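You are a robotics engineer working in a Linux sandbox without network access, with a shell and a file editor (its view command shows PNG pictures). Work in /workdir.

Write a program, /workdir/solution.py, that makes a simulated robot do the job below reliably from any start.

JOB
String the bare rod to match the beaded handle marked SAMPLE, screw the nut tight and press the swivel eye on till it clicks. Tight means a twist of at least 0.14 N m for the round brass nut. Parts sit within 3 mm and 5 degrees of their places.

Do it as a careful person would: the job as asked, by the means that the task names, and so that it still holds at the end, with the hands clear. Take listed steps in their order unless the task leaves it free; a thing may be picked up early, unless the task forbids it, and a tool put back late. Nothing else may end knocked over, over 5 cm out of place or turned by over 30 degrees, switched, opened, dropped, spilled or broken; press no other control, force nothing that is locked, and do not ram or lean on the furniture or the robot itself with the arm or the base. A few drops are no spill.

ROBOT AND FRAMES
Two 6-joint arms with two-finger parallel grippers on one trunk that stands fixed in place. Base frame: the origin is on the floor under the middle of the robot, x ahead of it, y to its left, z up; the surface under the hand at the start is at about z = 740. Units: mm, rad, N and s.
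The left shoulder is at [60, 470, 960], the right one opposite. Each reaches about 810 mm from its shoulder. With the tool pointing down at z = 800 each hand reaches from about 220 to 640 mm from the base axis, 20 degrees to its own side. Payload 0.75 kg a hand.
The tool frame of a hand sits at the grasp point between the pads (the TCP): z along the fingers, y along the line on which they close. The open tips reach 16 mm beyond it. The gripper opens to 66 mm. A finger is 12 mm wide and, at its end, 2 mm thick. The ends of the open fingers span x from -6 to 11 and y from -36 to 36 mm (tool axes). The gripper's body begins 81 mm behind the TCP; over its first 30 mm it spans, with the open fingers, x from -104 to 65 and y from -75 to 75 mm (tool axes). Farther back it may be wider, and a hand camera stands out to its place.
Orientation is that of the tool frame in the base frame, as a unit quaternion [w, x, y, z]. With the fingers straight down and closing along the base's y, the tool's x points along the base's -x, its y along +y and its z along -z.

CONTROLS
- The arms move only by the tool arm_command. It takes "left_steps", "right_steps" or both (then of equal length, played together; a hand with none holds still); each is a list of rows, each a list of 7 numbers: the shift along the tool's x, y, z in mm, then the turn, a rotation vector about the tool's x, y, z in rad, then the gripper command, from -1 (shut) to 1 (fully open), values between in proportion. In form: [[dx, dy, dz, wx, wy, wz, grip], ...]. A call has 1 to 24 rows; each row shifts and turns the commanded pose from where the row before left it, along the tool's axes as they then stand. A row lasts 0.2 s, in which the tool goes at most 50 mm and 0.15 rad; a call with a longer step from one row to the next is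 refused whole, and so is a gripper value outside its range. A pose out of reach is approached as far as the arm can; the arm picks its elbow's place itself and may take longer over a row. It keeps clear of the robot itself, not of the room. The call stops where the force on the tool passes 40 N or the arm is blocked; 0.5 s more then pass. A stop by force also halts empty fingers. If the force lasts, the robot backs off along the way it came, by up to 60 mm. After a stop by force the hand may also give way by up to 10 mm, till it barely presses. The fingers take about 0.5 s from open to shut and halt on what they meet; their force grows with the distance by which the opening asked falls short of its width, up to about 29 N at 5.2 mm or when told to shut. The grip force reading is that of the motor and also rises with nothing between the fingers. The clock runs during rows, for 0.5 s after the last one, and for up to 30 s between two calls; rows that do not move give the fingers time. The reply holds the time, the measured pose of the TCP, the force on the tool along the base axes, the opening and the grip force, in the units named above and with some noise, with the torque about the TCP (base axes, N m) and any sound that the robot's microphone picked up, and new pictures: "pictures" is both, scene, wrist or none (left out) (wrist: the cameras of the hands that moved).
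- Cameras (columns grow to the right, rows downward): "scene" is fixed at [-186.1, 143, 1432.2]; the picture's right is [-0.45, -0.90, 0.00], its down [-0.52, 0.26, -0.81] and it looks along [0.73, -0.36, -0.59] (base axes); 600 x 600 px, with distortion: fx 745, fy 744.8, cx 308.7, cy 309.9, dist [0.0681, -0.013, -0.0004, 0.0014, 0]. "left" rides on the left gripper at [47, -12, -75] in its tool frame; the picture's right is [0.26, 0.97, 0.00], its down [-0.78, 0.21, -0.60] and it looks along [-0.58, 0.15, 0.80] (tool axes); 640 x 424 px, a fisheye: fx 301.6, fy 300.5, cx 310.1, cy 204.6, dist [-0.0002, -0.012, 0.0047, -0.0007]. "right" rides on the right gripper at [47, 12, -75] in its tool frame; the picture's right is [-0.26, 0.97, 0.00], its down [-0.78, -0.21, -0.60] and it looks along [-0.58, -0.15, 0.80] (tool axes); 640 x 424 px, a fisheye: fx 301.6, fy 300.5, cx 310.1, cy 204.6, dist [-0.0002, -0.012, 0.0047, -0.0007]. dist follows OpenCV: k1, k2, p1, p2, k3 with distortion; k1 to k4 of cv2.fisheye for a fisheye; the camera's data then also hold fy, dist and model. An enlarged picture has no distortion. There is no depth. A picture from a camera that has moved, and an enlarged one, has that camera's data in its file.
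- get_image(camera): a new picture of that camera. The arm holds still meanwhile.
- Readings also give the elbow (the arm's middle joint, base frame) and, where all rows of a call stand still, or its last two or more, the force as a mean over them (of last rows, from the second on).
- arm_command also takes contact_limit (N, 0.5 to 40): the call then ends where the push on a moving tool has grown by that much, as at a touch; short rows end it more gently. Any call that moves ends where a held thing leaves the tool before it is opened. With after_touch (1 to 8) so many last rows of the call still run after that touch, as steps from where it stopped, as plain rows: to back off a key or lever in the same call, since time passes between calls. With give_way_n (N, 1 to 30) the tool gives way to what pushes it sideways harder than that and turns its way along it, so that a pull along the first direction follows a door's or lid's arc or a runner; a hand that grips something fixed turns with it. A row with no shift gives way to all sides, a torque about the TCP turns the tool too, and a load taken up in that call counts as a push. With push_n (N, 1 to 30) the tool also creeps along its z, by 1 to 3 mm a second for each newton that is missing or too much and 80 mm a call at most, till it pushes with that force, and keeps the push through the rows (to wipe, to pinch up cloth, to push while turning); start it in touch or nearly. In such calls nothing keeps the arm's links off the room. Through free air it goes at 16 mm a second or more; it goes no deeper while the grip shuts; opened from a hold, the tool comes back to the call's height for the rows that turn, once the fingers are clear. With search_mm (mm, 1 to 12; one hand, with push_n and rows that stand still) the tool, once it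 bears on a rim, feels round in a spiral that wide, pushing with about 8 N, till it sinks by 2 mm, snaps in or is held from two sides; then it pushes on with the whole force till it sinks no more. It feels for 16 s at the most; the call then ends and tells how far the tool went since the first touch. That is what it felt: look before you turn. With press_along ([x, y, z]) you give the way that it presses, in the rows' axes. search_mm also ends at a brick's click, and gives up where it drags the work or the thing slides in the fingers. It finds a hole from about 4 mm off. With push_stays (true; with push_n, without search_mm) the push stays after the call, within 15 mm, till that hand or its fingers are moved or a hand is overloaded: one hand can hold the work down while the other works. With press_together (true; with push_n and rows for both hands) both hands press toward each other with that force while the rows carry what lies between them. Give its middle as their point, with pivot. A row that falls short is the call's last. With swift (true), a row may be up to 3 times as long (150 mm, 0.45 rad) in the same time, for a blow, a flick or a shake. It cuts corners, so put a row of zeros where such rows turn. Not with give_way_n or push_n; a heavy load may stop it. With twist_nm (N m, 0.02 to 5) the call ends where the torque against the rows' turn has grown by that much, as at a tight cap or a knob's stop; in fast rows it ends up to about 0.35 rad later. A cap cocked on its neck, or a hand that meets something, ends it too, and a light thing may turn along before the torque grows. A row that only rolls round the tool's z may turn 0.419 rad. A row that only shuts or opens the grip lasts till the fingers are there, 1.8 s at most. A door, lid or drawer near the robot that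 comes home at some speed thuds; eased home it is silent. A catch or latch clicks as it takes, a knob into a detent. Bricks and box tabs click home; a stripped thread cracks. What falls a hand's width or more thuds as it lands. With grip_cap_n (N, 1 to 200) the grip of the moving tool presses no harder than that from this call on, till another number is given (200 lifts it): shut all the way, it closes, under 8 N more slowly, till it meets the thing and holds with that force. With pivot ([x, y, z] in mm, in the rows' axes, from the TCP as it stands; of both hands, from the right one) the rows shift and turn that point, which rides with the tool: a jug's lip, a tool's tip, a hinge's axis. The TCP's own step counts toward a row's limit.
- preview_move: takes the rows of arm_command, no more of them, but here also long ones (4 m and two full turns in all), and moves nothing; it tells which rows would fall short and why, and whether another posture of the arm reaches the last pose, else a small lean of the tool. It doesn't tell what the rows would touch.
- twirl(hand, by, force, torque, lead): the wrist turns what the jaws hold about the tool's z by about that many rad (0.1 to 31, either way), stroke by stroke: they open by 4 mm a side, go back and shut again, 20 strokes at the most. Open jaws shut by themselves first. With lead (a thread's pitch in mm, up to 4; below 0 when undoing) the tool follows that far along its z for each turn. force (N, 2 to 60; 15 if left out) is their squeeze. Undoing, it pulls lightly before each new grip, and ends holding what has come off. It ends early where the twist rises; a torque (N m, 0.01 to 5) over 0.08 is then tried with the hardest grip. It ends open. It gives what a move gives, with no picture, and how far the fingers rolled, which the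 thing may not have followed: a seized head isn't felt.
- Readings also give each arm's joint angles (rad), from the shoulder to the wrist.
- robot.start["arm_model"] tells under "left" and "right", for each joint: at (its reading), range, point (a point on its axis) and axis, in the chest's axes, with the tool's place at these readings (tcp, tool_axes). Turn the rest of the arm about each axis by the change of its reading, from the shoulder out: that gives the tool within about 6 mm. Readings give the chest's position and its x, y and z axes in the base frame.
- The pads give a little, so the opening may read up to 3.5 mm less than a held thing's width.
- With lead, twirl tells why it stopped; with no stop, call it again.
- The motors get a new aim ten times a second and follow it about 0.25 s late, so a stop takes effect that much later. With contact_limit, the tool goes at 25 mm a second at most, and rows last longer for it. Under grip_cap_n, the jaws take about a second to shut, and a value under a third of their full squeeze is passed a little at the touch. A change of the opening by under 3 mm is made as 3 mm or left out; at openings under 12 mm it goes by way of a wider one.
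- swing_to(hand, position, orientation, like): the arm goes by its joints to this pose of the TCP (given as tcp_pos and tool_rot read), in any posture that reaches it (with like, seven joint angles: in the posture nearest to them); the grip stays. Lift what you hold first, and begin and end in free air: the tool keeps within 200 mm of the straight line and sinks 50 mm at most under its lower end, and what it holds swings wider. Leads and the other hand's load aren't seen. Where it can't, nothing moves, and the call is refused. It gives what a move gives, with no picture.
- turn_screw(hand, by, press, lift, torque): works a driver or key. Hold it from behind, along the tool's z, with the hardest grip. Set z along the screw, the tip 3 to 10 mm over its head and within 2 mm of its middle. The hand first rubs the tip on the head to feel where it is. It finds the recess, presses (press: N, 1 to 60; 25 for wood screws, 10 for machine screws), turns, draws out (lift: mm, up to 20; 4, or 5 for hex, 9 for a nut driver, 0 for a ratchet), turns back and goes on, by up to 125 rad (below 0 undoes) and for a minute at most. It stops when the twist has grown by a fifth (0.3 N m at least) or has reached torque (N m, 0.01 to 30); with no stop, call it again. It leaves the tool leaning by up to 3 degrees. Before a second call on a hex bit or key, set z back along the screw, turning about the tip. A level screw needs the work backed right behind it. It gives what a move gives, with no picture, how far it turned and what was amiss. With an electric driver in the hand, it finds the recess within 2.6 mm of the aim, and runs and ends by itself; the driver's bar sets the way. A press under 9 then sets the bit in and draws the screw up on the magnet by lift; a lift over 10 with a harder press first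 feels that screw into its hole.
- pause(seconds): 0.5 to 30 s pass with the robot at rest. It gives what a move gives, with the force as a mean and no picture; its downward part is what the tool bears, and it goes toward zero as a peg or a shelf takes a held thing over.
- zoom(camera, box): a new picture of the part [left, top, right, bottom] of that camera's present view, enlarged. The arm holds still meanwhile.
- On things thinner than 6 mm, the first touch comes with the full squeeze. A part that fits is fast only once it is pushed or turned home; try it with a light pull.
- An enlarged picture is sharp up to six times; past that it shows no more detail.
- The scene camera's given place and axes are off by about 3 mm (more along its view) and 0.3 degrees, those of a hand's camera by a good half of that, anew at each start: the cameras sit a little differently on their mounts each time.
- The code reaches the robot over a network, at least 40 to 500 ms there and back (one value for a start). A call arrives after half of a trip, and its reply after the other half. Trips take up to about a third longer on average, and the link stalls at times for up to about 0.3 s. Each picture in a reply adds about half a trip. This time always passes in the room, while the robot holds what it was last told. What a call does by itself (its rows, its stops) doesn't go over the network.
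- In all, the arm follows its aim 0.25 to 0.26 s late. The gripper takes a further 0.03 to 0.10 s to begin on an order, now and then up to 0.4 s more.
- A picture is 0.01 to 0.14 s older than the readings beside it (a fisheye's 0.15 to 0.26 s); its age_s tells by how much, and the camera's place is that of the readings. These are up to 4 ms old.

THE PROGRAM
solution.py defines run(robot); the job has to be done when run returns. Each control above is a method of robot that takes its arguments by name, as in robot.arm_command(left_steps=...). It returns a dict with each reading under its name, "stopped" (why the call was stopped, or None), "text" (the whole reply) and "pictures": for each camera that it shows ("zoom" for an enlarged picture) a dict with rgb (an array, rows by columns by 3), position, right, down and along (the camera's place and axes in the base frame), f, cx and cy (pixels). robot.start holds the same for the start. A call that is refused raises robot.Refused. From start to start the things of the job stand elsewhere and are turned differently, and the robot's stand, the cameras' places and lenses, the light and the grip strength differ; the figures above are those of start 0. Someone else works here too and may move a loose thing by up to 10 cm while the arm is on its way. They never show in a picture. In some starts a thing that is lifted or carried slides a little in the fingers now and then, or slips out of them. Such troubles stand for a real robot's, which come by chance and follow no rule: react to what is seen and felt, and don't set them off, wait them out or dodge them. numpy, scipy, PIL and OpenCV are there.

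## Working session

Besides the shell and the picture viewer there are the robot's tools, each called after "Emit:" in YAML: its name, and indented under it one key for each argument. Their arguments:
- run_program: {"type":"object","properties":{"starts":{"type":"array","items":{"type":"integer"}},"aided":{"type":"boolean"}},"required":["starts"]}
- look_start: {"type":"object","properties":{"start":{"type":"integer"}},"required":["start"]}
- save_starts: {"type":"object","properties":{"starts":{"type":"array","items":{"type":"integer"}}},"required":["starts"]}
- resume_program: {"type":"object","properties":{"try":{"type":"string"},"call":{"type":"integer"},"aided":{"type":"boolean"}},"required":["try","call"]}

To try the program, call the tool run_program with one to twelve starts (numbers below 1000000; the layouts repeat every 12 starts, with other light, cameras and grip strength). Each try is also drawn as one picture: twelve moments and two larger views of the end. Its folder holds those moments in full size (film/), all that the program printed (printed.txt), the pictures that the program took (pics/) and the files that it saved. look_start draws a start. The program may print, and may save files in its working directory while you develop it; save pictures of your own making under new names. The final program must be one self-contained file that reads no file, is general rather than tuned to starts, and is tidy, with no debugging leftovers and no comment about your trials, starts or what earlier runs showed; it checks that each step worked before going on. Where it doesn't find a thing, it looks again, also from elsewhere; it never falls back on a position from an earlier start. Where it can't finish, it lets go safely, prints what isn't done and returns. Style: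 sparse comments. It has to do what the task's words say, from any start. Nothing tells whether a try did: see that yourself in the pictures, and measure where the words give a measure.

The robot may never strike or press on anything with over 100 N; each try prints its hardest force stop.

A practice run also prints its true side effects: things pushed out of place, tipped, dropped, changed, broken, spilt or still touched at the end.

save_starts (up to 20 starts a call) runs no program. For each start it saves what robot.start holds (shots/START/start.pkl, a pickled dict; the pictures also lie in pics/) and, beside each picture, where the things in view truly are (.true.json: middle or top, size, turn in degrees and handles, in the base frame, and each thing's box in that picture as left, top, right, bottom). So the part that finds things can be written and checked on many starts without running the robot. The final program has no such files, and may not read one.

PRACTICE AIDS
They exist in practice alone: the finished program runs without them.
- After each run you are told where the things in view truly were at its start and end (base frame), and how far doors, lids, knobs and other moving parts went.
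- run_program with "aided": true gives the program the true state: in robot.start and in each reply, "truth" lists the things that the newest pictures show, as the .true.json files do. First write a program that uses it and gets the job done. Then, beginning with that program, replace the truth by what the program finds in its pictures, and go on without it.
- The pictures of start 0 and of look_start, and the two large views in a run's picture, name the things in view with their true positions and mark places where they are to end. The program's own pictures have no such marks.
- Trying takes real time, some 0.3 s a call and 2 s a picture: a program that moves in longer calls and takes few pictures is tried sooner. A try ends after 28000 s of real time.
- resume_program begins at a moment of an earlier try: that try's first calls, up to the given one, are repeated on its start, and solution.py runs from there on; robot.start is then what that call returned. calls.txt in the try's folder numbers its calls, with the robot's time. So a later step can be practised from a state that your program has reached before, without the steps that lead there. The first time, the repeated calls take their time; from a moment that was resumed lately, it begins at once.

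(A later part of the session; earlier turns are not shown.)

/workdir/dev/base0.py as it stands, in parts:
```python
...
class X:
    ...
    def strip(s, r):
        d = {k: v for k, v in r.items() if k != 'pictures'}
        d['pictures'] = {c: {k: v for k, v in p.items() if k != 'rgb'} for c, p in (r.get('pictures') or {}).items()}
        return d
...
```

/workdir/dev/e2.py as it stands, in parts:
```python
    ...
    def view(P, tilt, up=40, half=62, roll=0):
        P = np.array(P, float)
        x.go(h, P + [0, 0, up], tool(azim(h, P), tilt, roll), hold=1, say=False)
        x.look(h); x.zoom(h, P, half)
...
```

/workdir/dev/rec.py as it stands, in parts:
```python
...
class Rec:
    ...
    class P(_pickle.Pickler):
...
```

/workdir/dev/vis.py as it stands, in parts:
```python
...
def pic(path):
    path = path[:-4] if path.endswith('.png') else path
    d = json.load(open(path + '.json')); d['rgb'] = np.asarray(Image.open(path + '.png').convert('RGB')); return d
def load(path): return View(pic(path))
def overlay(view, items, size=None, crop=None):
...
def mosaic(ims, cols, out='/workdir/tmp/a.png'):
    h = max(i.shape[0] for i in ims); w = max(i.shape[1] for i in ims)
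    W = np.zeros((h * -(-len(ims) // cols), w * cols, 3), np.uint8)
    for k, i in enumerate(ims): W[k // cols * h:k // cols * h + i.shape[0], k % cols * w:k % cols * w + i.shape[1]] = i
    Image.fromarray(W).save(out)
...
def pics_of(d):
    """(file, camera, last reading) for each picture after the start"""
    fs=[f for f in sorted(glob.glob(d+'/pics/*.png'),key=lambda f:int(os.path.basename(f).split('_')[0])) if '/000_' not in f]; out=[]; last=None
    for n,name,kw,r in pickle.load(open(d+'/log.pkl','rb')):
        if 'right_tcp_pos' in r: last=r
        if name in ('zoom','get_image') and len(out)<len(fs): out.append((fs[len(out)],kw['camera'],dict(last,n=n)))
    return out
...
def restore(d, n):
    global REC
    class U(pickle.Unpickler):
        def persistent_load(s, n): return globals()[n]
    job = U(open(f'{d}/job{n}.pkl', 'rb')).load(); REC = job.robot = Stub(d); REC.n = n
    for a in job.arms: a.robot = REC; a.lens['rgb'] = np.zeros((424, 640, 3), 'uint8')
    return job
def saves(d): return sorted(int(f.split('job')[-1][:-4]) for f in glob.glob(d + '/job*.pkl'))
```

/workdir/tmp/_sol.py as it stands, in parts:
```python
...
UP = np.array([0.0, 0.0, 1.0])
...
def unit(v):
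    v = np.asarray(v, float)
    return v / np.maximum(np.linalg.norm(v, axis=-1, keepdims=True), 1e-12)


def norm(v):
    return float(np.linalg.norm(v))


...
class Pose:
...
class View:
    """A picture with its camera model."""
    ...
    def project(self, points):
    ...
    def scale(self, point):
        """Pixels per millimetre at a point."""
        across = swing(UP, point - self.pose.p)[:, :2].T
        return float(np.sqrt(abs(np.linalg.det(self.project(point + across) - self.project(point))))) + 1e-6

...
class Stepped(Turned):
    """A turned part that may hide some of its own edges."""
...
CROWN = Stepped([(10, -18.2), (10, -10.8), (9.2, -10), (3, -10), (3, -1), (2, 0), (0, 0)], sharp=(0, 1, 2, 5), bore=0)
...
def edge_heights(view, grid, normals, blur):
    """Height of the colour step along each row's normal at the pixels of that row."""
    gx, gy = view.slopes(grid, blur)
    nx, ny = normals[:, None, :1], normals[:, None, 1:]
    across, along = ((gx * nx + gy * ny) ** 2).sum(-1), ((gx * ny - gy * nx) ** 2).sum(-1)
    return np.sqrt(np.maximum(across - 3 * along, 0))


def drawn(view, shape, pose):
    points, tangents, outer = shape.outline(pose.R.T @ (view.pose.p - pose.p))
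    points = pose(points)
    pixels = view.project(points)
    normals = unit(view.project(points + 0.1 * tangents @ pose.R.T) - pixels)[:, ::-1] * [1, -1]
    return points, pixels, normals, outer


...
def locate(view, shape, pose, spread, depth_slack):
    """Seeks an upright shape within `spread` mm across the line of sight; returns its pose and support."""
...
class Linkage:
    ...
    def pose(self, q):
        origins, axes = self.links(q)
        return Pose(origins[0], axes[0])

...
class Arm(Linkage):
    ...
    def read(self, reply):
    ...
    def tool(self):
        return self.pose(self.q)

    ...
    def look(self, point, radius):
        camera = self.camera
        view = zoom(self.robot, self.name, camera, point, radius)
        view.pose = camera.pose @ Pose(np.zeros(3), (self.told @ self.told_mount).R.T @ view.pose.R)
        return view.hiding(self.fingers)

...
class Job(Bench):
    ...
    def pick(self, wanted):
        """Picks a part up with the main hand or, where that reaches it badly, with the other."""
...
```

View /workdir/tmp/a.png

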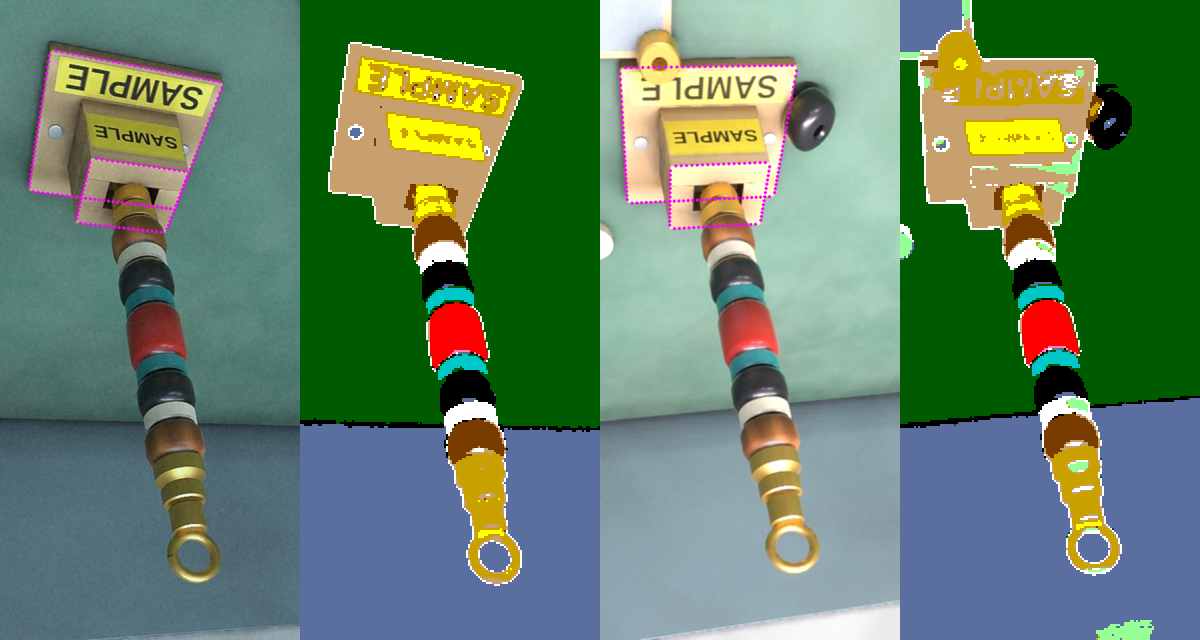

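```bash
cd /workdir && grep -A4 "handle" runs/031_start37/trace.txt | tail -4 | cut -c1-160; for f in runs/0{28,30,31}_start*/trace.txt; do grep -A4 "  handle" $f | tail -1 | sed 's/.* \([0-9.]\+\) *\]$/\1/' ; done | tr '\n' ' '; echo; n=$(grep -n "== fetch brass nut" runs/031_start32/trace.txt | head -1 | cut -d: -f1); tail -n +$n runs/031_start32/trace.txt | grep -v "calib\|settle\|  grip\|stroke\|lookout\|mount" | awk '/^  note/{s=""; n=split($0,a,";"); for(i=1;i<=n;i++) if(a[i]~/nut|eye/){sub(/.*brass/,"",a[i]); s=s a[i]}; printf "%s%s|", $2, s; next}{print substr($0,1,135)}' | head -120
```

```text
  tip 35 0.78 [463.26 -68.06 974.47] [ -1.09   0.59 -14.83] [-0.   -0.01  1.  ]
   calib [ 0.24 -0.37 -0.05 -0.44  1.47 -0.36] [1.19 1.93 2.26] [463.97 -69.01 979.2 ] [463.88 -69.22 979.08]
  tip 37 0.73 [462.76 -66.93 977.2 ] [-1.12  2.3  -1.88] [-0.01 -0.01  1.  ]
   calib [ 0.08 -0.69 -0.09 -0.4   2.04 -0.74] [2.26 2.24 1.76] [463.88 -68.74 978.12] [463.63 -68.43 977.94]
973.22 972.48 971.4 971.82 971.28 971.71 970.82 972.01 969.54 969.06 974.09 972.49 971.7 972.11 970.2 972.98 972.73 972.31 971.95 971.92 972.08 970.22 972.55 973.07 971.92 971.03 972.18 972.86 971.92 973.26 972.13 972.85 977.94 971.55 971.86 972.46 
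== fetch brass nut [ 607.97 -284.61  750.26] 0.58 call 492 t 919.2
  grasp right 1.62 36.0 [0.15 1.03 1.24 0.88 0.64 1.58] lean 0.63 0.0
495 nut [ 602. -276.  755.] 0.33|  inspect 495 brass nut 0.33 [ 601.74 -275.75  755.03] [-6.23  8.86  4.76] 3.21
SETBACK 495 the brass nut is not where it was
499|501 nut [ 600. -278.  753.] 0.55|503 eye [ 479. -206.  756.] 0.70|506|508|509|510|511|512 eye [522. 237. 744.] 0.33 nut [463. 287. 741.] 0.33 eye [471. 231. 751.] 0.32|513|514|515|516|517 nut [461. 232. 741.] 0.30|518 nut [461. 287. 741.] 0.43 eye [470. 231. 751.] 0.31|519|520|521|522|523 nut [462. 287. 741.] 0.38|524 nut [461. 287. 741.] 0.40|526 eye [ 479. -206.  748.] 0.39 nut [ 612. -223.  749.] 0.36|528|530|532|534 eye [ 477. -207.  752.] 0.61 nut [ 601. -280.  746.] 0.52|536|538|540|543|546|548|550 nut [ 600. -279.  753.] 0.53 eye [ 614. -222.  751.] 0.34|552|554|556|558|561 nut [498. 247. 748.] 0.35|564|566|568|571|573|575|578|581|583|585|588 eye [498. 297. 753.] 0.42 eye [500. 242. 749.] 0.38 eye [502. 351. 740.] 0.33|== fetch brass nut [ 623.53 -238.74  745.48] 0.53 call 588 t 1216.9
  grasp right 6.53 36.0 [ 0.52  1.05  1.34 -1.59  0.39  1.98] lean 0.84 0.0
  grasp left
592 nut [ 602. -279.  753.] 0.63|  inspect 592 brass nut 0.17 [ 631.42 -241.73  735.88] [ 7.89 -2.99 -9.6 ] 28.78
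SETBACK 592 the brass nut is not where it was
595 nut [ 601. -278.  746.] 0.52 nut [ 617. -221.  751.] 0.31|== fetch brass nut [ 463.85 -219.51  748.7 ] 0.49 call 595 t 1246.8
  grasp right 1.09 36.0 [0.34 0.82 1.69 1.07 0.55 0.93] lean 0.58 0.0
597 eye [ 480. -205.  756.] 0.67|  inspect 597 brass nut 0.05 [ 464.16 -220.08  756.91] [ 0.31 -0.57  8.21] 38.23
SETBACK 597 the brass nut is not where it was
600 nut [ 604. -279.  746.] 0.60 eye [ 479. -208.  753.] 0.57 nut [ 619. -220.  745.] 0.37|== fetch brass nut [ 603.91 -279.17  745.82] 0.6 call 600 t 1265.5
  grasp right 3.26 36.0 [ 0.4   1.    1.23 -0.31  0.54 -2.51] lean 0.42 0.0
  grasp left
604 nut [ 602. -277.  754.] 0.65|  inspect 604 brass nut 0.66 [ 602.61 -277.21  754.03] [-1.3   1.96  8.21] 3.25
  grasp right 2.44 36.0 [ 0.44  0.98  1.27 -0.52  0.53 -2.17] lean 0.49 0.0
  inspect 606 brass nut 0.82 [ 602.6  -277.9   753.35] [ 0.02 -0.67 -0.6 ] 1.01
  grasp right 2.42 36.0 [ 0.43  0.98  1.27 -0.52  0.53 -2.17] lean 0.49 0.0
  inspect 608 brass nut 0.85 [ 602.73 -277.44  753.53] [0.12 0.42 0.15] 1.1
  closed 614 18.5
  load 616 0.75 18.5 [ 2.58 -0.51 13.54] [ 0.11 -0.51  0.25] 2.04 [ 0.46 -0.01 -0.89]
  load 618 0.81 18.5 [ 2.46 -0.48 13.55] [-0.12  0.03  0.01] 0.8 [ 0.47 -0.01 -0.88]
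  tip 618 0.8 [ 465.23 -166.84  974.81] [0.98 0.7  1.78] [-0.  0.  1.]
  load 620 0.8 18.5 [ 2.52 -0.53 13.56] [ 0.05 -0.05  0.01] 0.17 [ 0.47 -0.01 -0.88]
  tip 620 0.8 [ 465.54 -166.6   973.63] [0.07 0.34 0.07] [-0.    0.01  1.  ]
  down 625 2 [-0.09  0.74 -1.19] [-4.4 -4.8 -1.6]
  down 626 8 [-0.92  0.64  0.26] [1.4 1.5 2.2]
  down 627 13.0 [-0.21 -0.06 -0.43] [-1.7 -0.8  1.9]
  spot 630 brass nut 0.79 0.93 [-0.57  0.09 -0.43] [0. 0. 1.]
  spot 632 brass nut 0.81 0.88 [-1.29 -1.18 -0.57] [0.01 0.01 1.  ]
  spot 691 brass nut 0.8 0.82 [-0.16 -0.04 -2.06] [0.01 0.01 1.  ]
== fetch brass eye [ 479.69 -204.93  756.44] 0.67 call 691 t 1435.2
  grasp right 1.97 32.1 [0.34 0.83 1.66 1.15 0.56 1.39] lean 0.64 0.0
694 eye [ 480. -205.  756.] 0.70|  inspect 694 brass eye 0.77 [ 479.93 -204.85  756.37] [ 0.24  0.08 -0.08] 120.12
  grasp right 2.95 32.1 [0.28 0.9  1.56 1.12 0.76 1.3 ] lean 0.72 0.0
  inspect 696 brass eye 0.83 [ 480.22 -205.22  757.7 ] [ 0.16 -0.47  1.26] 120.35
  grasp right 2.67 32.1 [0.28 0.9  1.56 1.12 0.76 1.3 ] lean 0.72 0.0
  inspect 698 brass eye 0.87 [ 480.31 -205.32  757.53] [ 0.18 -0.   -0.12] 120.58
  closed 704 0.0
SETBACK 704 the fingers missed the brass eye
== fetch brass eye [ 480.27 -205.38  757.49] 0.87 call 707 t 1461.1
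  grasp right 2.54 32.1 [0.32 0.84 1.69 1.32 0.58 1.21] lean 0.71 0.0
709 eye [ 482. -199.  743.] 0.47|  inspect 709 brass eye 0.47 [ 481.86 -198.65  742.83] [  1.58   6.73 -14.66] 72.92
  grasp right
SETBACK 709 there is no room to take the brass eye
713|715|717 eye [425. 247. 753.] 0.30|719|720|721|722|723 nut [462. 287. 740.] 0.46 eye [522. 237. 744.] 0.33 eye [472. 231. 752.] 0.32|724|725|726|727|728 nut [461. 232. 741.] 0.31|729 nut [461. 287. 741.] 0.44|730|731|732|733|734 nut [462. 287. 741.] 0.38|735 nut [461. 287. 741.] 0.33|737 eye [ 484. -202.  750.] 0.55|739 eye [ 480. -204.  751.] 0.58 nut [ 618. -220.  748.] 0.37 eye [ 612. -281.  758.] 0.31|== fetch brass eye [ 479.9  -203.66  751.48] 0.58 call 739 t 1557.6
  grasp right 4.41 32.1 [0.34 0.87 1.62 1.13 0.59 1.38] lean 0.64 0.0
  grasp left
742 eye [ 482. -200.  757.] 0.70|  inspect 742 brass eye 0.7 [ 481.73 -200.48  757.09] [1.83 3.19 5.61] 119.87
  grasp right 7.58 25.1 [0.31 1.07 1.15 0.69 1.17 1.59] lean 0.64 0.0
  inspect 745 brass eye 0.84 [ 481.08 -201.47  758.02] [-0.65 -1.05  0.99] 119.94
  grasp right 6.29 25.1 [0.25 0.99 1.42 1.07 0.96 1.33] lean 0.81 0.0
  inspect 748 brass eye 0.88 [ 481.61 -201.54  758.29] [ 0.6  -0.02  0.28] 120.05
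  closed 753 14.6
  load 755 0.82 14.6 [ 5.17 -0.6  14.14] [ 1.05 -0.6   0.11] 6.22 [-0.98  0.01 -0.21]
  load 759 0.75 14.6 [ 5.24 -0.27 13.77] [ 0.07  0.33 -0.37] 0.32 [-0.98  0.01 -0.21]
  tip 759 0.54 [ 465.97 -171.13  972.8 ] [ 2.5  -3.4  -0.82] [-0.  0.  1.]
  load 761 0.76 14.6 [ 5.12 -0.63 13.95] [-0.13 -0.35  0.18] 0.06 [-0.98  0.01 -0.21]
  tip 761 0.56 [ 465.86 -167.51  972.17] [-0.09  2.93 -0.71] [-0.   -0.01  1.  ]
  down 764 2 [ 0.72 -0.09  2.52] [ 0.8 -0.1  4.3]
  down 765 7.0 [1.11 0.47 7.48] [-4.4 -1.3  9.1]
SETBACK 766 the brass eye did not go onto the rod
  load 772 0.73 14.6 [ 5.24 -0.59 14.19] [0.12 0.03 0.24] 0.14 [-0.98  0.01 -0.21]
  tip 772 0.55 [ 460.23 -163.91  972.3 ] [-6.17  5.58  0.14] [0.01 0.   1.  ]
  load 774 0.74 14.6 [ 5.09 -0.56 14.12] [-0.15  0.03 -0.07] 0.21 [-0.98  0.01 -0.22]
  tip 774 0.57 [ 460.69 -164.37  971.93] [-0.61  0.66 -0.32] [0.01 0.01 1.  ]
  down 780 2 [0.82 1.84 2.21] [-4.  -7.5  2. ]
  down 781 7.0 [1.27 2.31 7.17] [1.6 3.2 9. ]
SETBACK 782 the brass eye did not go onto the rod
  load 788 0.76 14.6 [ 4.95 -0.67 14.31] [-0.14 -0.1   0.19] 0.19 [-0.98  0.01 -0.22]
  tip 788 0.49 [ 466.07 -166.42  971.41] [ 5.09 -1.77 -0.56] [-0.    0.01  1.  ]
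  load 790 0.77 14.6 [ 4.86 -0.54 14.14] [-0.09  0.12 -0.16] 0.07 [-0.98  0.01 -0.22]
  tip 790 0.54 [ 465.63 -166.69  972.92] [ 0.03 -0.46  1.52] [-0.   -0.01  1.  ]
  down 797 2 [-0.94  0.28 -1.71] [-3.  -0.5  1.9]
  down 798 7.0 [0.63 0.26 0.76] [ 1.  -0.5  2.8]
  spot 801 brass eye 0.78 0.92 [0.05 0.86 0.81] [-0.01 -0.01  1.  ]
  spot 804 brass eye 0.86 0.93 [-1.43 -2.07 -1.14] [0. 0. 1.]
  spot 806 brass eye 0.77 0.91 [-0.01  0.08 -0.35] [0.01 0.   1.  ]
  ring 811 4.4
  press 813 6 [8.2 6.2 5.8] [ 2.53  0.29 10.86] 4.4
  press 814 9 [4.6 3.9 7.5] [ 1.36 -0.29  9.41] 4.6
  press 815 12 [-5.  -3.1  3.7] [ 0.18 -1.59  9.13] 4.6
  press 816 15 [-0.3 -0.6  7.9] [ 0.58 -1.72  8.05] 4.9
  press 817 18 [-6.1 -4.   9.1] [-0.24 -2.1   6.94] 4.9
  press 818 21 [ 3.5  3.  15.9] [ 0.1  -1.86  6.95] 4.9
  press 819 24 [-0.3 -0.1 18. ] [ 0.14 -2.16  6.81] 4.9
  press 820 27 [ 2.4  2.4 21.2] [-0.42 -2.92  6.73] 4.9
  # 821 arm_command heard: snap
  press 821 30 [ 2.1  1.1 24.5] [ 0.01 -2.58  6.11] 4.8
real 2863.07 cpu 513.0
```

```bash
cd /workdir && grep -B6 "closed 704" runs/031_start32/trace.txt | cut -c1-100; cat > tmp/t46.py <<'EOF'
exec(open('dev/vis.py').read())
import re
V=lambda s:[np.array(x.split(),float) for x in re.findall(r'\[([-\d.e +]+)\]',s)]
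def view_at(d,n):
    job=restore(d,min(saves(d),key=lambda k:abs(k-n-8))); arm=job.main
    r=[r for f,c,r in pics_of(d) if r['n']==n][0]; arm.read(r); job.robot.n=n
    return job,arm.look(job.tip,40)
if __name__=='__main__':
  ims=[]
  for d,n in [('031_start32',761),('031_start32',774),('031_start32',790),('030_start42',536),('028_start21',497),('028_start16',596)]:
    d='runs/'+d; job,v=view_at(d,n); l=[l for l in open(d+'/trace.txt') if l.startswith(f'  tip {n} ')][0]
    p,s=locate(v,CROWN,Pose(V(l)[0]),3,6); print(l.strip(),'|',p.p,round(s,2),unit(p.p-v.pose.p),norm(p.p-v.pose.p))
    ims.append(overlay(v,[(CROWN,p)],480,26))
  mosaic(ims,3)
EOF
python3 tmp/t46.py
```

```text
  inspect 698 brass eye 0.87 [ 480.31 -205.32  757.53] [ 0.18 -0.   -0.12] 120.58
   calib [ 0.63  0.22 -0.75  0.45 -0.56 -0.73] [-1.22  0.34 -0.52] [ 480.27 -205.38  757.49] raised 
   settle [-1.6  -0.33 -0.42] [ 1.8 -0.4  3. ]
   settle [-1.36  1.15 -0.65] [-7.  -2.   3.1]
   settle [-0.02 -0.12 -1.3 ] [2.7 0.  1.7]
   settle [-0.2  -0.76  0.87] [ 5.1  1.2 -5.3]
  closed 704 0.0
tip 761 0.56 [ 465.86 -167.51  972.17] [-0.09  2.93 -0.71] [-0.   -0.01  1.  ] | [ 466.63 -171.81  972.52] 0.53 [-0.25  0.97  0.04] 95.7995999442057
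tip 774 0.57 [ 460.69 -164.37  971.93] [-0.61  0.66 -0.32] [0.01 0.01 1.  ] | [ 463.7  -167.01  971.64] 0.55 [ 0.69 -0.72  0.02] 97.81969457427124
tip 790 0.54 [ 465.63 -166.69  972.92] [ 0.03 -0.46  1.52] [-0.   -0.01  1.  ] | [ 465.51 -166.53  971.81] 0.5 [0.27 0.96 0.02] 95.27140136128651
tip 536 0.69 [467.69 -63.84 970.72] [-1.5  -5.63 -0.33] [-0.01 -0.    1.  ] | [467.58 -63.81 970.73] 0.69 [0.14 0.93 0.35] 80.42170082032399
tip 497 0.54 [ 463.81 -219.61  970.75] [-1.04  3.17 -1.07] [ 0. -0.  1.] | [ 463.9  -219.66  970.85] 0.54 [-0.19  0.98  0.06] 99.53278626423959
tip 596 0.58 [465.78 -67.86 971.26] [-1.09  0.39  0.71] [ 0. -0.  1.] | [465.19 -67.66 971.01] 0.56 [ 0.9  -0.37  0.23] 96.31707770043212
```

View /workdir/tmp/a.png

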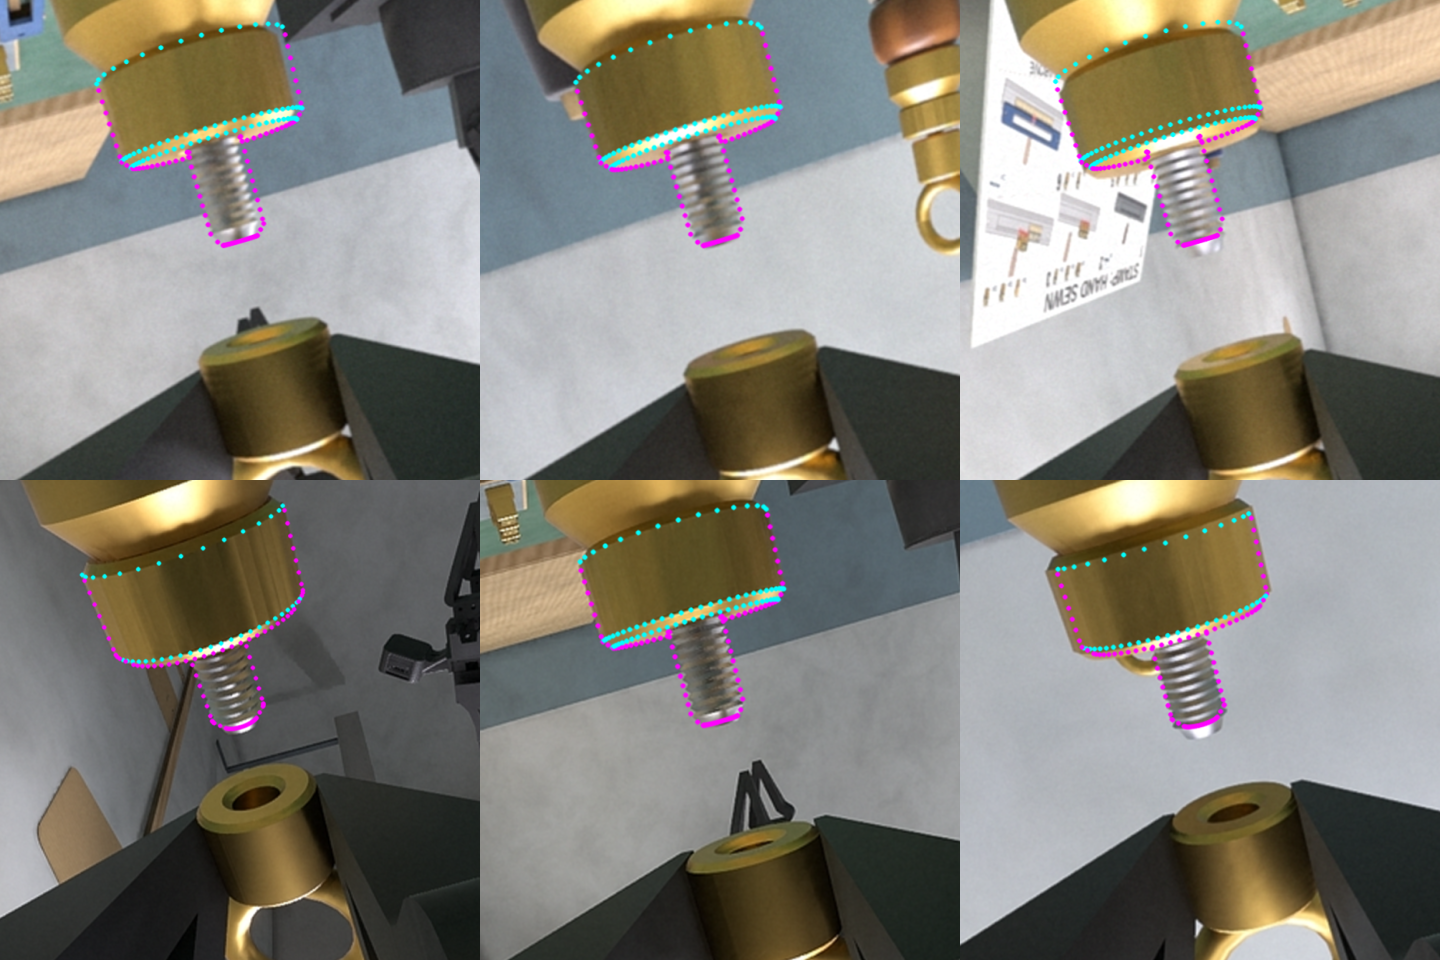

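```bash
cd /workdir && cat > tmp/t47.py <<'EOF'
"""collect eye-mount views: view, guess, old result, place where the eye went on"""
exec(open('tmp/t46.py').read().split("if __name__")[0])
out=[]
for d in sorted(glob.glob('runs/028_start*')+glob.glob('runs/03[01]_start*')):
    L=open(d+'/trace.txt').read().split('== fetch brass eye',1)
    if len(L)<2: continue
    L=L[1].splitlines(); log={n:r for n,name,kw,r in pickle.load(open(d+'/log.pkl','rb'))}; P={r['n']:r for f,c,r in pics_of(d)}
    job=restore(d,saves(d)[-1]); arm=job.main; grp=[]
    for l in L:
        w=l.split()
        if w[0]=='load': hold=V(l)
        if w[0]=='tip':
            n=int(w[1]); arm.read(P[n]); job.robot.n=n; arm.offset=cal[0]/100; arm.shoulder=arm.motors.shoulder+cal[1]
            v=arm.look(job.tip,40); seen,dd,_=V(l)
            e=dict(d=d,n=n,f=job.robot.pics[n],pose=(v.pose.p,v.pose.R),guess=seen-dd,old=seen,score=float(w[2]),cal=cal,spread=3 if len(grp)%2 else 7); grp.append(e); out.append(e)
        if w[0]=='calib': cal=V(l)
        if w[0]=='down' and w[2]=='7.0':
            for e in grp[-2:]:
                e['ok']=V(l)[0][2]<4
                arm.read(log[int(w[1])]); arm.offset=e['cal'][0]/100; arm.shoulder=arm.motors.shoulder+e['cal'][1]
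                e['true']=arm.tool(hold[0]-6.55*hold[2])
        if w[0] in('SETBACK','spot'): grp=[]
pickle.dump(out,open('tmp/crown.pkl','wb')); print(len(out))
EOF
python3 tmp/t47.py && cat > tmp/t48.py <<'EOF'
exec(open('dev/vis.py').read())
E=[e for e in pickle.load(open('tmp/crown.pkl','rb')) if 'ok' in e]
def contrast(view, shape, pose):
    _, pixels, normals, outer = drawn(view, shape, pose)
    upright = abs(unit(view.project(pose.p+UP)-view.project(pose.p)) @ normals.T) < 0.4
    h = edge_heights(view, pixels[:, None], normals, 0.2*view.scale(pose.p))[:,0]
    return float(np.mean((h/(h+25))[outer&upright]))
def crown(t): return Stepped([(9.2,-t-9),(10, -t-8.2), (10, -t-.8), (9.2, -t), (3, -t), (3, -1), (2, 0), (0, 0)], sharp=(1, 2, 3), bore=0)
M={'old':CROWN,'c10':crown(10),'c105':crown(10.5)}
R=[]
for e in E[int(sys.argv[1])::2]:
    v=View(pic(e['f']),Pose(*e['pose'])); ray=unit(e['guess']-v.pose.p); r=dict(e)
    for k,m in M.items():
        c=[locate(v,m,Pose(e['guess']+dp*ray),e['spread'],3+e['spread']) for dp in (0,-3,3,-6,6)]
        r[k+'_c']=[(p.p,p.R,s,contrast(v,m,p)) for p,s in c]
    R.append(r)
pickle.dump(R,open(f'tmp/crown{sys.argv[1]}.pkl','wb'))
EOF
time (OMP_NUM_THREADS=1 python3 tmp/t48.py 0 &  OMP_NUM_THREADS=1 python3 tmp/t48.py 1; wait)
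cat > tmp/t49.py <<'EOF'
exec(open('dev/vis.py').read())
R=sorted(pickle.load(open('tmp/crown0.pkl','rb'))+pickle.load(open('tmp/crown1.pkl','rb')),key=lambda e:(e['d'],e['n']))
def err(e,p): return (p-e['true'])@unit((e['guess']-e['pose'][0])*[1,1,0])
def rep(name,pick):
    a=np.array([err(e,pick(e)) for e in R]); ok=np.array([e['ok'] for e in R])
    print(name,'ok',np.percentile(a[ok],[0,5,25,50,75,95,100]),'pair',np.percentile(abs(a[0::2]-a[1::2]),[50,90,100]),'\n    miss',a[~ok].round(1))
rep('run',lambda e:e['old'])
for k in('old','c10','c105'):
    print(k,np.percentile([max(c[2] for c in e[k+'_c']) for e in R],[0,10,50]))
    for nm,f in(('sup',lambda c:c[2]),('con',lambda c:c[3]),('both',lambda c:c[2]*c[3])): rep(k+nm,lambda e:max(e[k+'_c'],key=f)[0])
EOF
python3 tmp/t49.py
```

```text
80
run ok [-4.36 -0.86 -0.45 -0.24  0.05  0.69  1.49] pair [0.27 3.87 7.71] 
    miss [ 0.2 -1.4 -2.7  1.1 -3.1  1.7 -1.  -1.3  2.4 -4.8 -1.4  1.8  0.5  0.4 -0.   0.3  2.9 -4.8]
old [0.49 0.54 0.63]
oldsup ok [-4.43 -0.97 -0.44 -0.23  0.11  1.26  8.93] pair [0.22 5.18 9.32] 
    miss [-0.  -0.2 -2.7  1.2 -2.9  1.7 -1.  -1.3  2.3 -4.9 -1.9  1.8  0.5  0.3 -0.   0.4  2.9 -4.9]
oldcon ok [-1.01 -0.74 -0.41 -0.19  0.12  0.85  1.47] pair [0.21 1.32 6.43] 
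    miss [-6.6 -7.3  2.7  1.   4.3  1.7  9.9  3.4 -3.6 -4.8 -1.3  1.8  5.4  4.3 -0.   0.3 -4.9 -4.9]
oldboth ok [-1.01 -0.78 -0.41 -0.19  0.13  0.85  1.47] pair [0.21 3.23 7.23] 
    miss [-0.  -7.2  2.7  1.  -2.9  1.7  9.9  3.4 -3.6 -4.9 -1.3  1.8  0.5  4.4 -0.   0.4 -4.9 -4.9]
c10 [0.51 0.56 0.63]
c10sup ok [-0.84 -0.58 -0.37 -0.08  0.27  0.93  1.66] pair [0.21 0.49 0.75] 
    miss [-7.1 -7.   2.   1.4  1.7  1.8  3.8  3.7 -4.  -4.8  2.2  2.   5.   4.5 -0.   0.5 -4.7 -4.7]
c10con ok [-0.79 -0.58 -0.3  -0.05  0.27  0.9   1.65] pair [0.18 0.57 3.02] 
    miss [-7.1 -4.1  2.   1.3  1.7  1.8  3.8  3.6 -4.  -4.8  2.2  1.9  4.9  4.4 -0.   0.5 -4.6 -4.6]
c10both ok [-0.79 -0.58 -0.35 -0.05  0.3   0.9   1.66] pair [0.16 0.5  0.75] 
    miss [-7.1 -7.   2.   1.4  1.7  1.8  3.8  3.6 -4.  -4.8  2.2  1.9  4.9  4.4 -0.   0.5 -4.7 -4.7]
c105 [0.55 0.6  0.7 ]
c105sup ok [-0.9  -0.73 -0.39 -0.1   0.22  1.05  1.63] pair [0.17 0.4  1.09] 
    miss [-7.5 -7.3  1.8  1.4  1.5  1.5  3.5  3.6 -4.8 -4.9  2.4  2.   4.7  4.5 -0.1  0.3 -4.8 -4.8]
c105con ok [-0.82 -0.67 -0.41 -0.11  0.27  1.43  2.04] pair [0.18 0.51 1.14] 
    miss [-7.5 -7.3  1.8  1.4  1.5  1.5  3.5  3.6 -4.8 -5.   2.4  2.   4.7  4.5 -0.1  0.3 -4.8 -4.8]
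c105both ok [-0.84 -0.7  -0.37 -0.12  0.22  1.05  1.63] pair [0.19 0.41 1.09] 
    miss [-7.5 -7.3  1.8  1.4  1.5  1.5  3.5  3.6 -4.8 -4.9  2.4  2.   4.7  4.5 -0.1  0.3 -4.8 -4.8]
real	0m35.076s
user	1m6.290s
sys	0m0.568s
```

```bash
cd /workdir && ls && wc -l src/*.py && cat mk.sh dev/ed.py && cat src/a_head.py src/g_job.py
```

```text
__pycache__
dev
mk.sh
mont.py
pics
runs
shots
show.py
solution.py
src
st.py
start0
tmp
trace.txt
   77 src/a_head.py
  155 src/b_cam.py
  218 src/c_shapes.py
  239 src/cc_parts.py
  103 src/d_kin.py
  253 src/e_arm.py
  196 src/f_room.py
  207 src/g_job.py
  490 src/h_work.py
 1938 total
#!/bin/sh
# usage: mk.sh [dev files]; builds the development solution.py
cd /workdir && cat src/*.py "$@" dev/rec.py > solution.py && python3 -m py_compile solution.py
def sub(f, a, b, n=1):
    f='/workdir/src/'+f; s=open(f).read(); assert s.count(a)==n, (f,a,s.count(a)); open(f,'w').write(s.replace(a,b))
def swap(f, first, upto, new):
    f='/workdir/src/'+f; s=open(f).read(); i=s.index(first); j=s.index(upto,i+1); open(f,'w').write(s[:i]+new+s[j:])
"""Strings a bare rod like the SAMPLE handle, screws the nut tight and presses the swivel eye on."""
from functools import cached_property
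from itertools import islice, product

import cv2
import numpy as np
from scipy.spatial import cKDTree
from scipy.spatial.transform import Rotation

X, Y, Z = 0, 1, 2
UP = np.array([0.0, 0.0, 1.0])
BENCH = 740.0


def unit(v):
    v = np.asarray(v, float)
    return v / np.maximum(np.linalg.norm(v, axis=-1, keepdims=True), 1e-12)


def norm(v):
    return float(np.linalg.norm(v))


def turn(vector):
    return cv2.Rodrigues(np.asarray(vector, float))[0]


def turn_of(matrix):
    return Rotation.from_matrix(matrix).as_rotvec()


def angle(a, b):
    return float(np.arccos(np.clip(unit(a) @ unit(b), -1, 1)))


def swing(a, b):
    """The least rotation that takes direction a to direction b."""
    axis = np.cross(a, b)
    if norm(axis) < 1e-9:
        axis = np.cross(a, [0.6, 0.8, 0.1])
    return turn(unit(axis) * angle(a, b))


def square_to(axis, direction):
    return unit(direction - axis * (axis @ direction)[..., None])


def heading(azimuth):
    return np.array([np.cos(azimuth), np.sin(azimuth), 0.0])


class Pose:
    def __init__(self, p, R=None):
        self.p = np.array(p, float)
        self.R = np.eye(3) if R is None else np.array(R, float)

    def __call__(self, points):
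        return np.asarray(points, float) @ self.R.T + self.p

    def __matmul__(self, other):
        return Pose(self(other.p), self.R @ other.R)

    def inverse(self):
        return Pose(-self.R.T @ self.p, self.R.T)

    def shifted(self, by):
        return Pose(self.p + by, self.R)

    def turned(self, R, about=None):
        about = self.p if about is None else about
        return Pose(about + R @ (self.p - about), R @ self.R)

    @property
    def z(self):
        return self.R[..., Z]


# ---------------------------------------------------------------- the bench as far as it is known

class Stuck(Exception):
    """The job can't be finished."""


class Bench:
    """Knows where things are, and looks for them."""

    def __init__(self, robot):
        self.robot = robot
        self.arms = [Arm(robot, "right"), Arm(robot, "left")]
        self.main, self.helper = self.arms
        self.parts, self.stands = [], []
        self.rod = self.sample = self.tip = self.tip_mark = self.lost = self.last_seen = None
        self.stack, self.top = BENCH + COLLAR, ROD_END
        self.cells = np.array([(x, y, BENCH) for x in range(200, 800, 8) for y in range(-760, 761, 8)], float)
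        self.seen, self.bare = np.zeros((2, len(self.cells)), bool)

    def other(self, arm):
        return self.helper if arm is self.main else self.main

    def solid(self, arm, but=None, rod=True):
        """Balls around all that the arm has to keep clear of."""
        (tool, wrist, _, elbow), _ = self.other(arm).links(self.other(arm).q)
        found = [DECK, balls(np.linspace(elbow, wrist, 6), 55), balls(np.linspace(wrist, tool, 4)[:3], 105)]
        for part in self.parts:
            if part is not but and part.score > LIKELY:
                found.append(balls(part.skin[::3], 1.5))
            elif part is not but and part.colour == "brass":
                found.append(balls([*part.pose.p[:2], BENCH + 24], 20))
        if self.tip is not None:
            found += [stand_balls(self.rod), stand_balls(self.sample), post_balls(self.sample, self.tip[Z] + 32, 15),
                      post_balls(self.rod, self.stack, 15)] + [post_balls(self.tip, self.tip[Z], 5, self.stack)] * rod
        return np.vstack(found)

    def go(self, arm, pose, but=None):
        travel(arm, pose, self.solid(arm, but))

    def park(self, arm):
        azimuth = np.copysign(0.45, arm.shoulder[Y])
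        pose = Pose(arm.shoulder + 265 * heading(azimuth) + 125 * UP, leaning(azimuth, 0))
        if norm(arm.tool.p - pose.p) > 40:
            self.go(arm, pose)

    def face(self, arm, point, direction, distance, radius):
        """Takes a hand's camera to where it sees a point; returns the view, or None if it can't."""
        solid = self.solid(arm)
        if self.tip is None:
            distance = max(distance, 1.25 * (BENCH + 400 - point[Z]))
        pose = plan_view(arm, point, direction, distance, solid)
        if pose is not None:
            self.park(self.other(arm))
            arm.jaws = arm.jaws if arm.load else 66.0
            self.go(arm, pose)
            return arm.look(point, radius)

    def note(self, view, depth_slack):
        """Takes in what a view shows of the bench; returns the parts in it."""
        if self.tip is None:
            self.stands += stands_in(view)
        else:
            for foot, top in ((self.sample, self.tip[Z] + 32), (self.rod, self.stack + 3)):
                post = np.vstack([circle(18, z, 12)[0] for z in (BLOCK[Z], top - BENCH)])
                view.hiding([foot + post, foot + (CORNERS + UP) * BLOCK * [1.05, 1.05, 0.5]])
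        pixels = view.project(self.cells + 4 * UP)
        shown = view.shows(pixels, 12) & ((self.cells - view.pose.p) @ view.pose.z > 0)
        self.seen |= shown
        self.bare[shown] = sample(view.mask("bench"), pixels / 2)[shown]
        found, known = parts_in(view, depth_slack), list(self.parts)
        for part in found:
            same = [old for old in known if norm(old.pose.p - part.pose.p) < (32 if old.colour == part.colour else 15)]
            old = min(same, key=lambda old: norm(old.pose.p - part.pose.p), default=None)
            if not old:
                self.parts.append(part)
            elif part.score > (min(old.score, SURE) if part.resembles(old) else old.score):
                known.remove(old)
                old.colour, old.form, old.pose, old.score = part.colour, part.form, part.pose, part.score
            if part.score > LIKELY:
                self.parts = [p for p in self.parts if p.score > LIKELY or norm(p.pose.p - part.skin.mean(0)) > 26]
        dbg('  note', REC.n, *[f"{p} {p.pose.p.round()} {p.score:.2f};" for p in found if p.score > .3])
        return found

    def scan(self):
        """Goes over the bench with the scene camera."""
        for arm in self.arms:
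            self.park(arm)
        camera = View(self.robot.start["pictures"]["scene"])
        for x, y in product((310, 490, 670), range(-630, 631, 180)):
            point = np.array([x, y, BENCH])
            if camera.shows(camera.project(point), -25 * camera.scale(point)) and (self.tip is None or abs(y - self.tip[Y]) < 520):
                view = zoom(self.robot, "scene", camera, point, 145)
                view.hiding(DECK_EDGE + (CORNERS - [1, -1, 1]) * [40, 100, 40] + [6, side, 6] for side in range(-600, 600, 200))
                for arm in self.arms:
                    view.hiding(middle + CORNERS * (half + 12) @ axes.T for middle, axes, half in zip(*arm.boxes(arm.q, arm.opening)))
                self.note(view, 3)

    def look_down(self, point, distance=380.0):
        for arm in sorted(self.arms, key=lambda arm: arm.distance(point) - 120 * (arm is self.main)):
            view = self.face(arm, np.array([*point[:2], BENCH]), -UP, distance, 0.4 * distance)
            if view:
                return self.note(view, 8)

    def search(self, found, hints=()):
        """Looks, first where it is likeliest and then everywhere, until found() holds."""
        def looks():
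            for place in hints:
                yield self.look_down(place, 230)
            if self.last_seen is not None:
                self.seen[:] = False
                yield self.scan()
            middle = self.cells.mean(0) if self.rod is None else self.rod
            near = np.exp(-np.linalg.norm(self.cells - (middle if self.last_seen is None else self.last_seen), axis=1) / 150)
            left = abs(self.cells[:, Y] - middle[Y]) < 520
            while left.sum() > 100:
                worth = near * left * np.where(self.seen, 0.05, 1.0)
                spots = self.cells[left][::7]
                spot = max(spots, key=lambda spot: worth @ (np.linalg.norm(self.cells - spot, axis=1) < 100))
                left &= np.linalg.norm(self.cells - spot, axis=1) > 110
                yield self.look_down(spot)

        return found() or any(found() for _ in looks())

    def two_stands(self):
        best = sorted((stand for stand in self.stands if stand[0] > 0.3), key=lambda stand: -stand[0])
        pair = best[:1] + [stand for stand in best if norm(stand[1] - best[0][1]) > 80][:1]
        return len(pair) == 2 and sorted(pair, key=lambda stand: stand[2])

    def read_handle(self, foot, side=0.0):
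        """The colours on a handle, seen from the front or from one side, or None if they are not clear."""
        toward = heading(self.main.azimuth(foot) + side) - 0.8 * UP
        view = self.face(self.main, foot + 130 * UP, toward, 380, 140)
        if view:
            seen, score = locate(view, STAND, Pose(foot), 40, 12)
            seen = fit(view, STAND, seen, (3, 2, 2, *CLOSE), 10, 0.08)
            view.pose = Pose(foot) @ seen.inverse() @ view.pose
            colours, share = read_beads(view, foot)
            dbg('  handle', REC.n, score, seen.p - foot, turn_of(seen.R), share, colours)
            return colours if share > 0.6 and colours else None

    def find_tip(self, view, spread):
        arm = self.main
        guesses = [Pose(self.tip + deeper * unit(self.tip - view.pose.p)) for deeper in (0, -3, 3)]
        seen, score = max((locate(view, self.top, guess, spread, 3 + spread) for guess in guesses), key=lambda found: found[1])
        dbg('  tip', REC.n, score, seen.p, seen.p - self.tip, seen.z)
        if score < 0.45:
            raise Setback("the rod's tip is not seen")
        arm.sight(self.tip_mark, seen.p, norm(seen.p - view.pose.p) / (20 * self.top.radius))
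        moved = arm.calibrate()
        eye, ray = moved(view.pose.p), moved.R @ unit(seen.p - view.pose.p)
        self.tip = eye + ray * ((self.tip_mark.p - eye) @ ray)
        dbg('   calib', arm.offset * 100, arm.shoulder - arm.motors.shoulder, self.tip_mark.p, self.tip)

    def sight_stand(self, arm, mark, side):
        """Calibrates an arm on a stand, which is square to the bench."""
        view = self.face(arm, mark.p + 30 * UP, 0.55 * heading(arm.azimuth(mark.p) + side) - UP, 400, 125)
        if view:
            seen, _ = locate(view, STAND, Pose(mark.p), 55 if len(arm.sightings) < 2 else 25, 12)
            seen = fit(view, STAND, seen, (4, 3, 2, 2, *CLOSE), 12, 0.08)
            score = support(view, STAND, seen)
            dbg('  stand', REC.n, score, seen.p - mark.p, turn_of(seen.R))
            if score > 0.45:
                arm.sight(mark, seen.p, 5.0)
                arm.plumb(seen.z, 0.015)
                arm.calibrate()
                dbg('   calib', arm.offset * 100, arm.shoulder - arm.motors.shoulder, mark.p)

    def refine_camera(self, arm):
        view = arm.look(arm.tool.p, 45)
        view.hidden[:], view.pose = 0, arm.tool.inverse() @ view.pose
        arm.find_camera(view)

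    def raise_hands(self):
        for arm in self.arms:
            arm.take_aim()
            arm.line(arm.in_reach(arm.tool.shifted(max(0, BENCH + 330 - arm.tool.p[Z]) * UP - 60 * heading(arm.q[0]))), 20, rest=0)

    def survey(self):
        """Finds the stands and the loose parts; returns the colours on the sample."""
        self.scan()
        for arm in self.arms:
            self.refine_camera(arm)
        dbg('stands', self.stands)
        if not self.search(self.two_stands):
            raise Stuck("the rod and the sample were not found")
        self.rod, self.sample = (foot for _, foot, _ in self.two_stands())
        self.main, self.helper = sorted(self.arms, key=lambda arm: arm.distance(self.rod))
        self.tip = self.rod + 240 * UP
        eye = View(self.robot.start["pictures"]["scene"]).pose.p
        posts = np.vstack([post_balls(self.sample, self.tip[Z] + 30, 17), post_balls(self.rod, self.stack, 17, BENCH + 10)])
        self.parts = [part for part in self.parts if sight_gap(eye, part.pose.p, posts) > 0]
        self.seen &= np.array([sight_gap(eye, cell, posts) > 12 for cell in self.cells])
        marks = [Mark(foot, [4, 4, 1]) for foot in (self.rod, self.sample)]
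        for mark, side in ((marks[0], 0.0), (marks[1], 0.0)):
            self.sight_stand(self.main, mark, side)
        self.rod, self.sample = (mark.p for mark in marks)
        colours = next(filter(None, (self.read_handle(self.sample, side) for side in (0, 0.6, -0.6))), None)
        if not colours:
            raise Stuck("the sample could not be read")
        self.tip = self.rod + (COLLAR + 43 + sum(round(SHAPES[FORMS[colour][0]].height) for colour in colours)) * UP
        self.tip_mark = Mark(self.tip, [2, 2, 6])
        for side in (0.9, -0.9):
            view = self.face(self.main, self.tip, 0.7 * heading(self.main.azimuth(self.tip) + side) - UP, 170, 45)
            self.find_tip(view, 15)
        return colours
```

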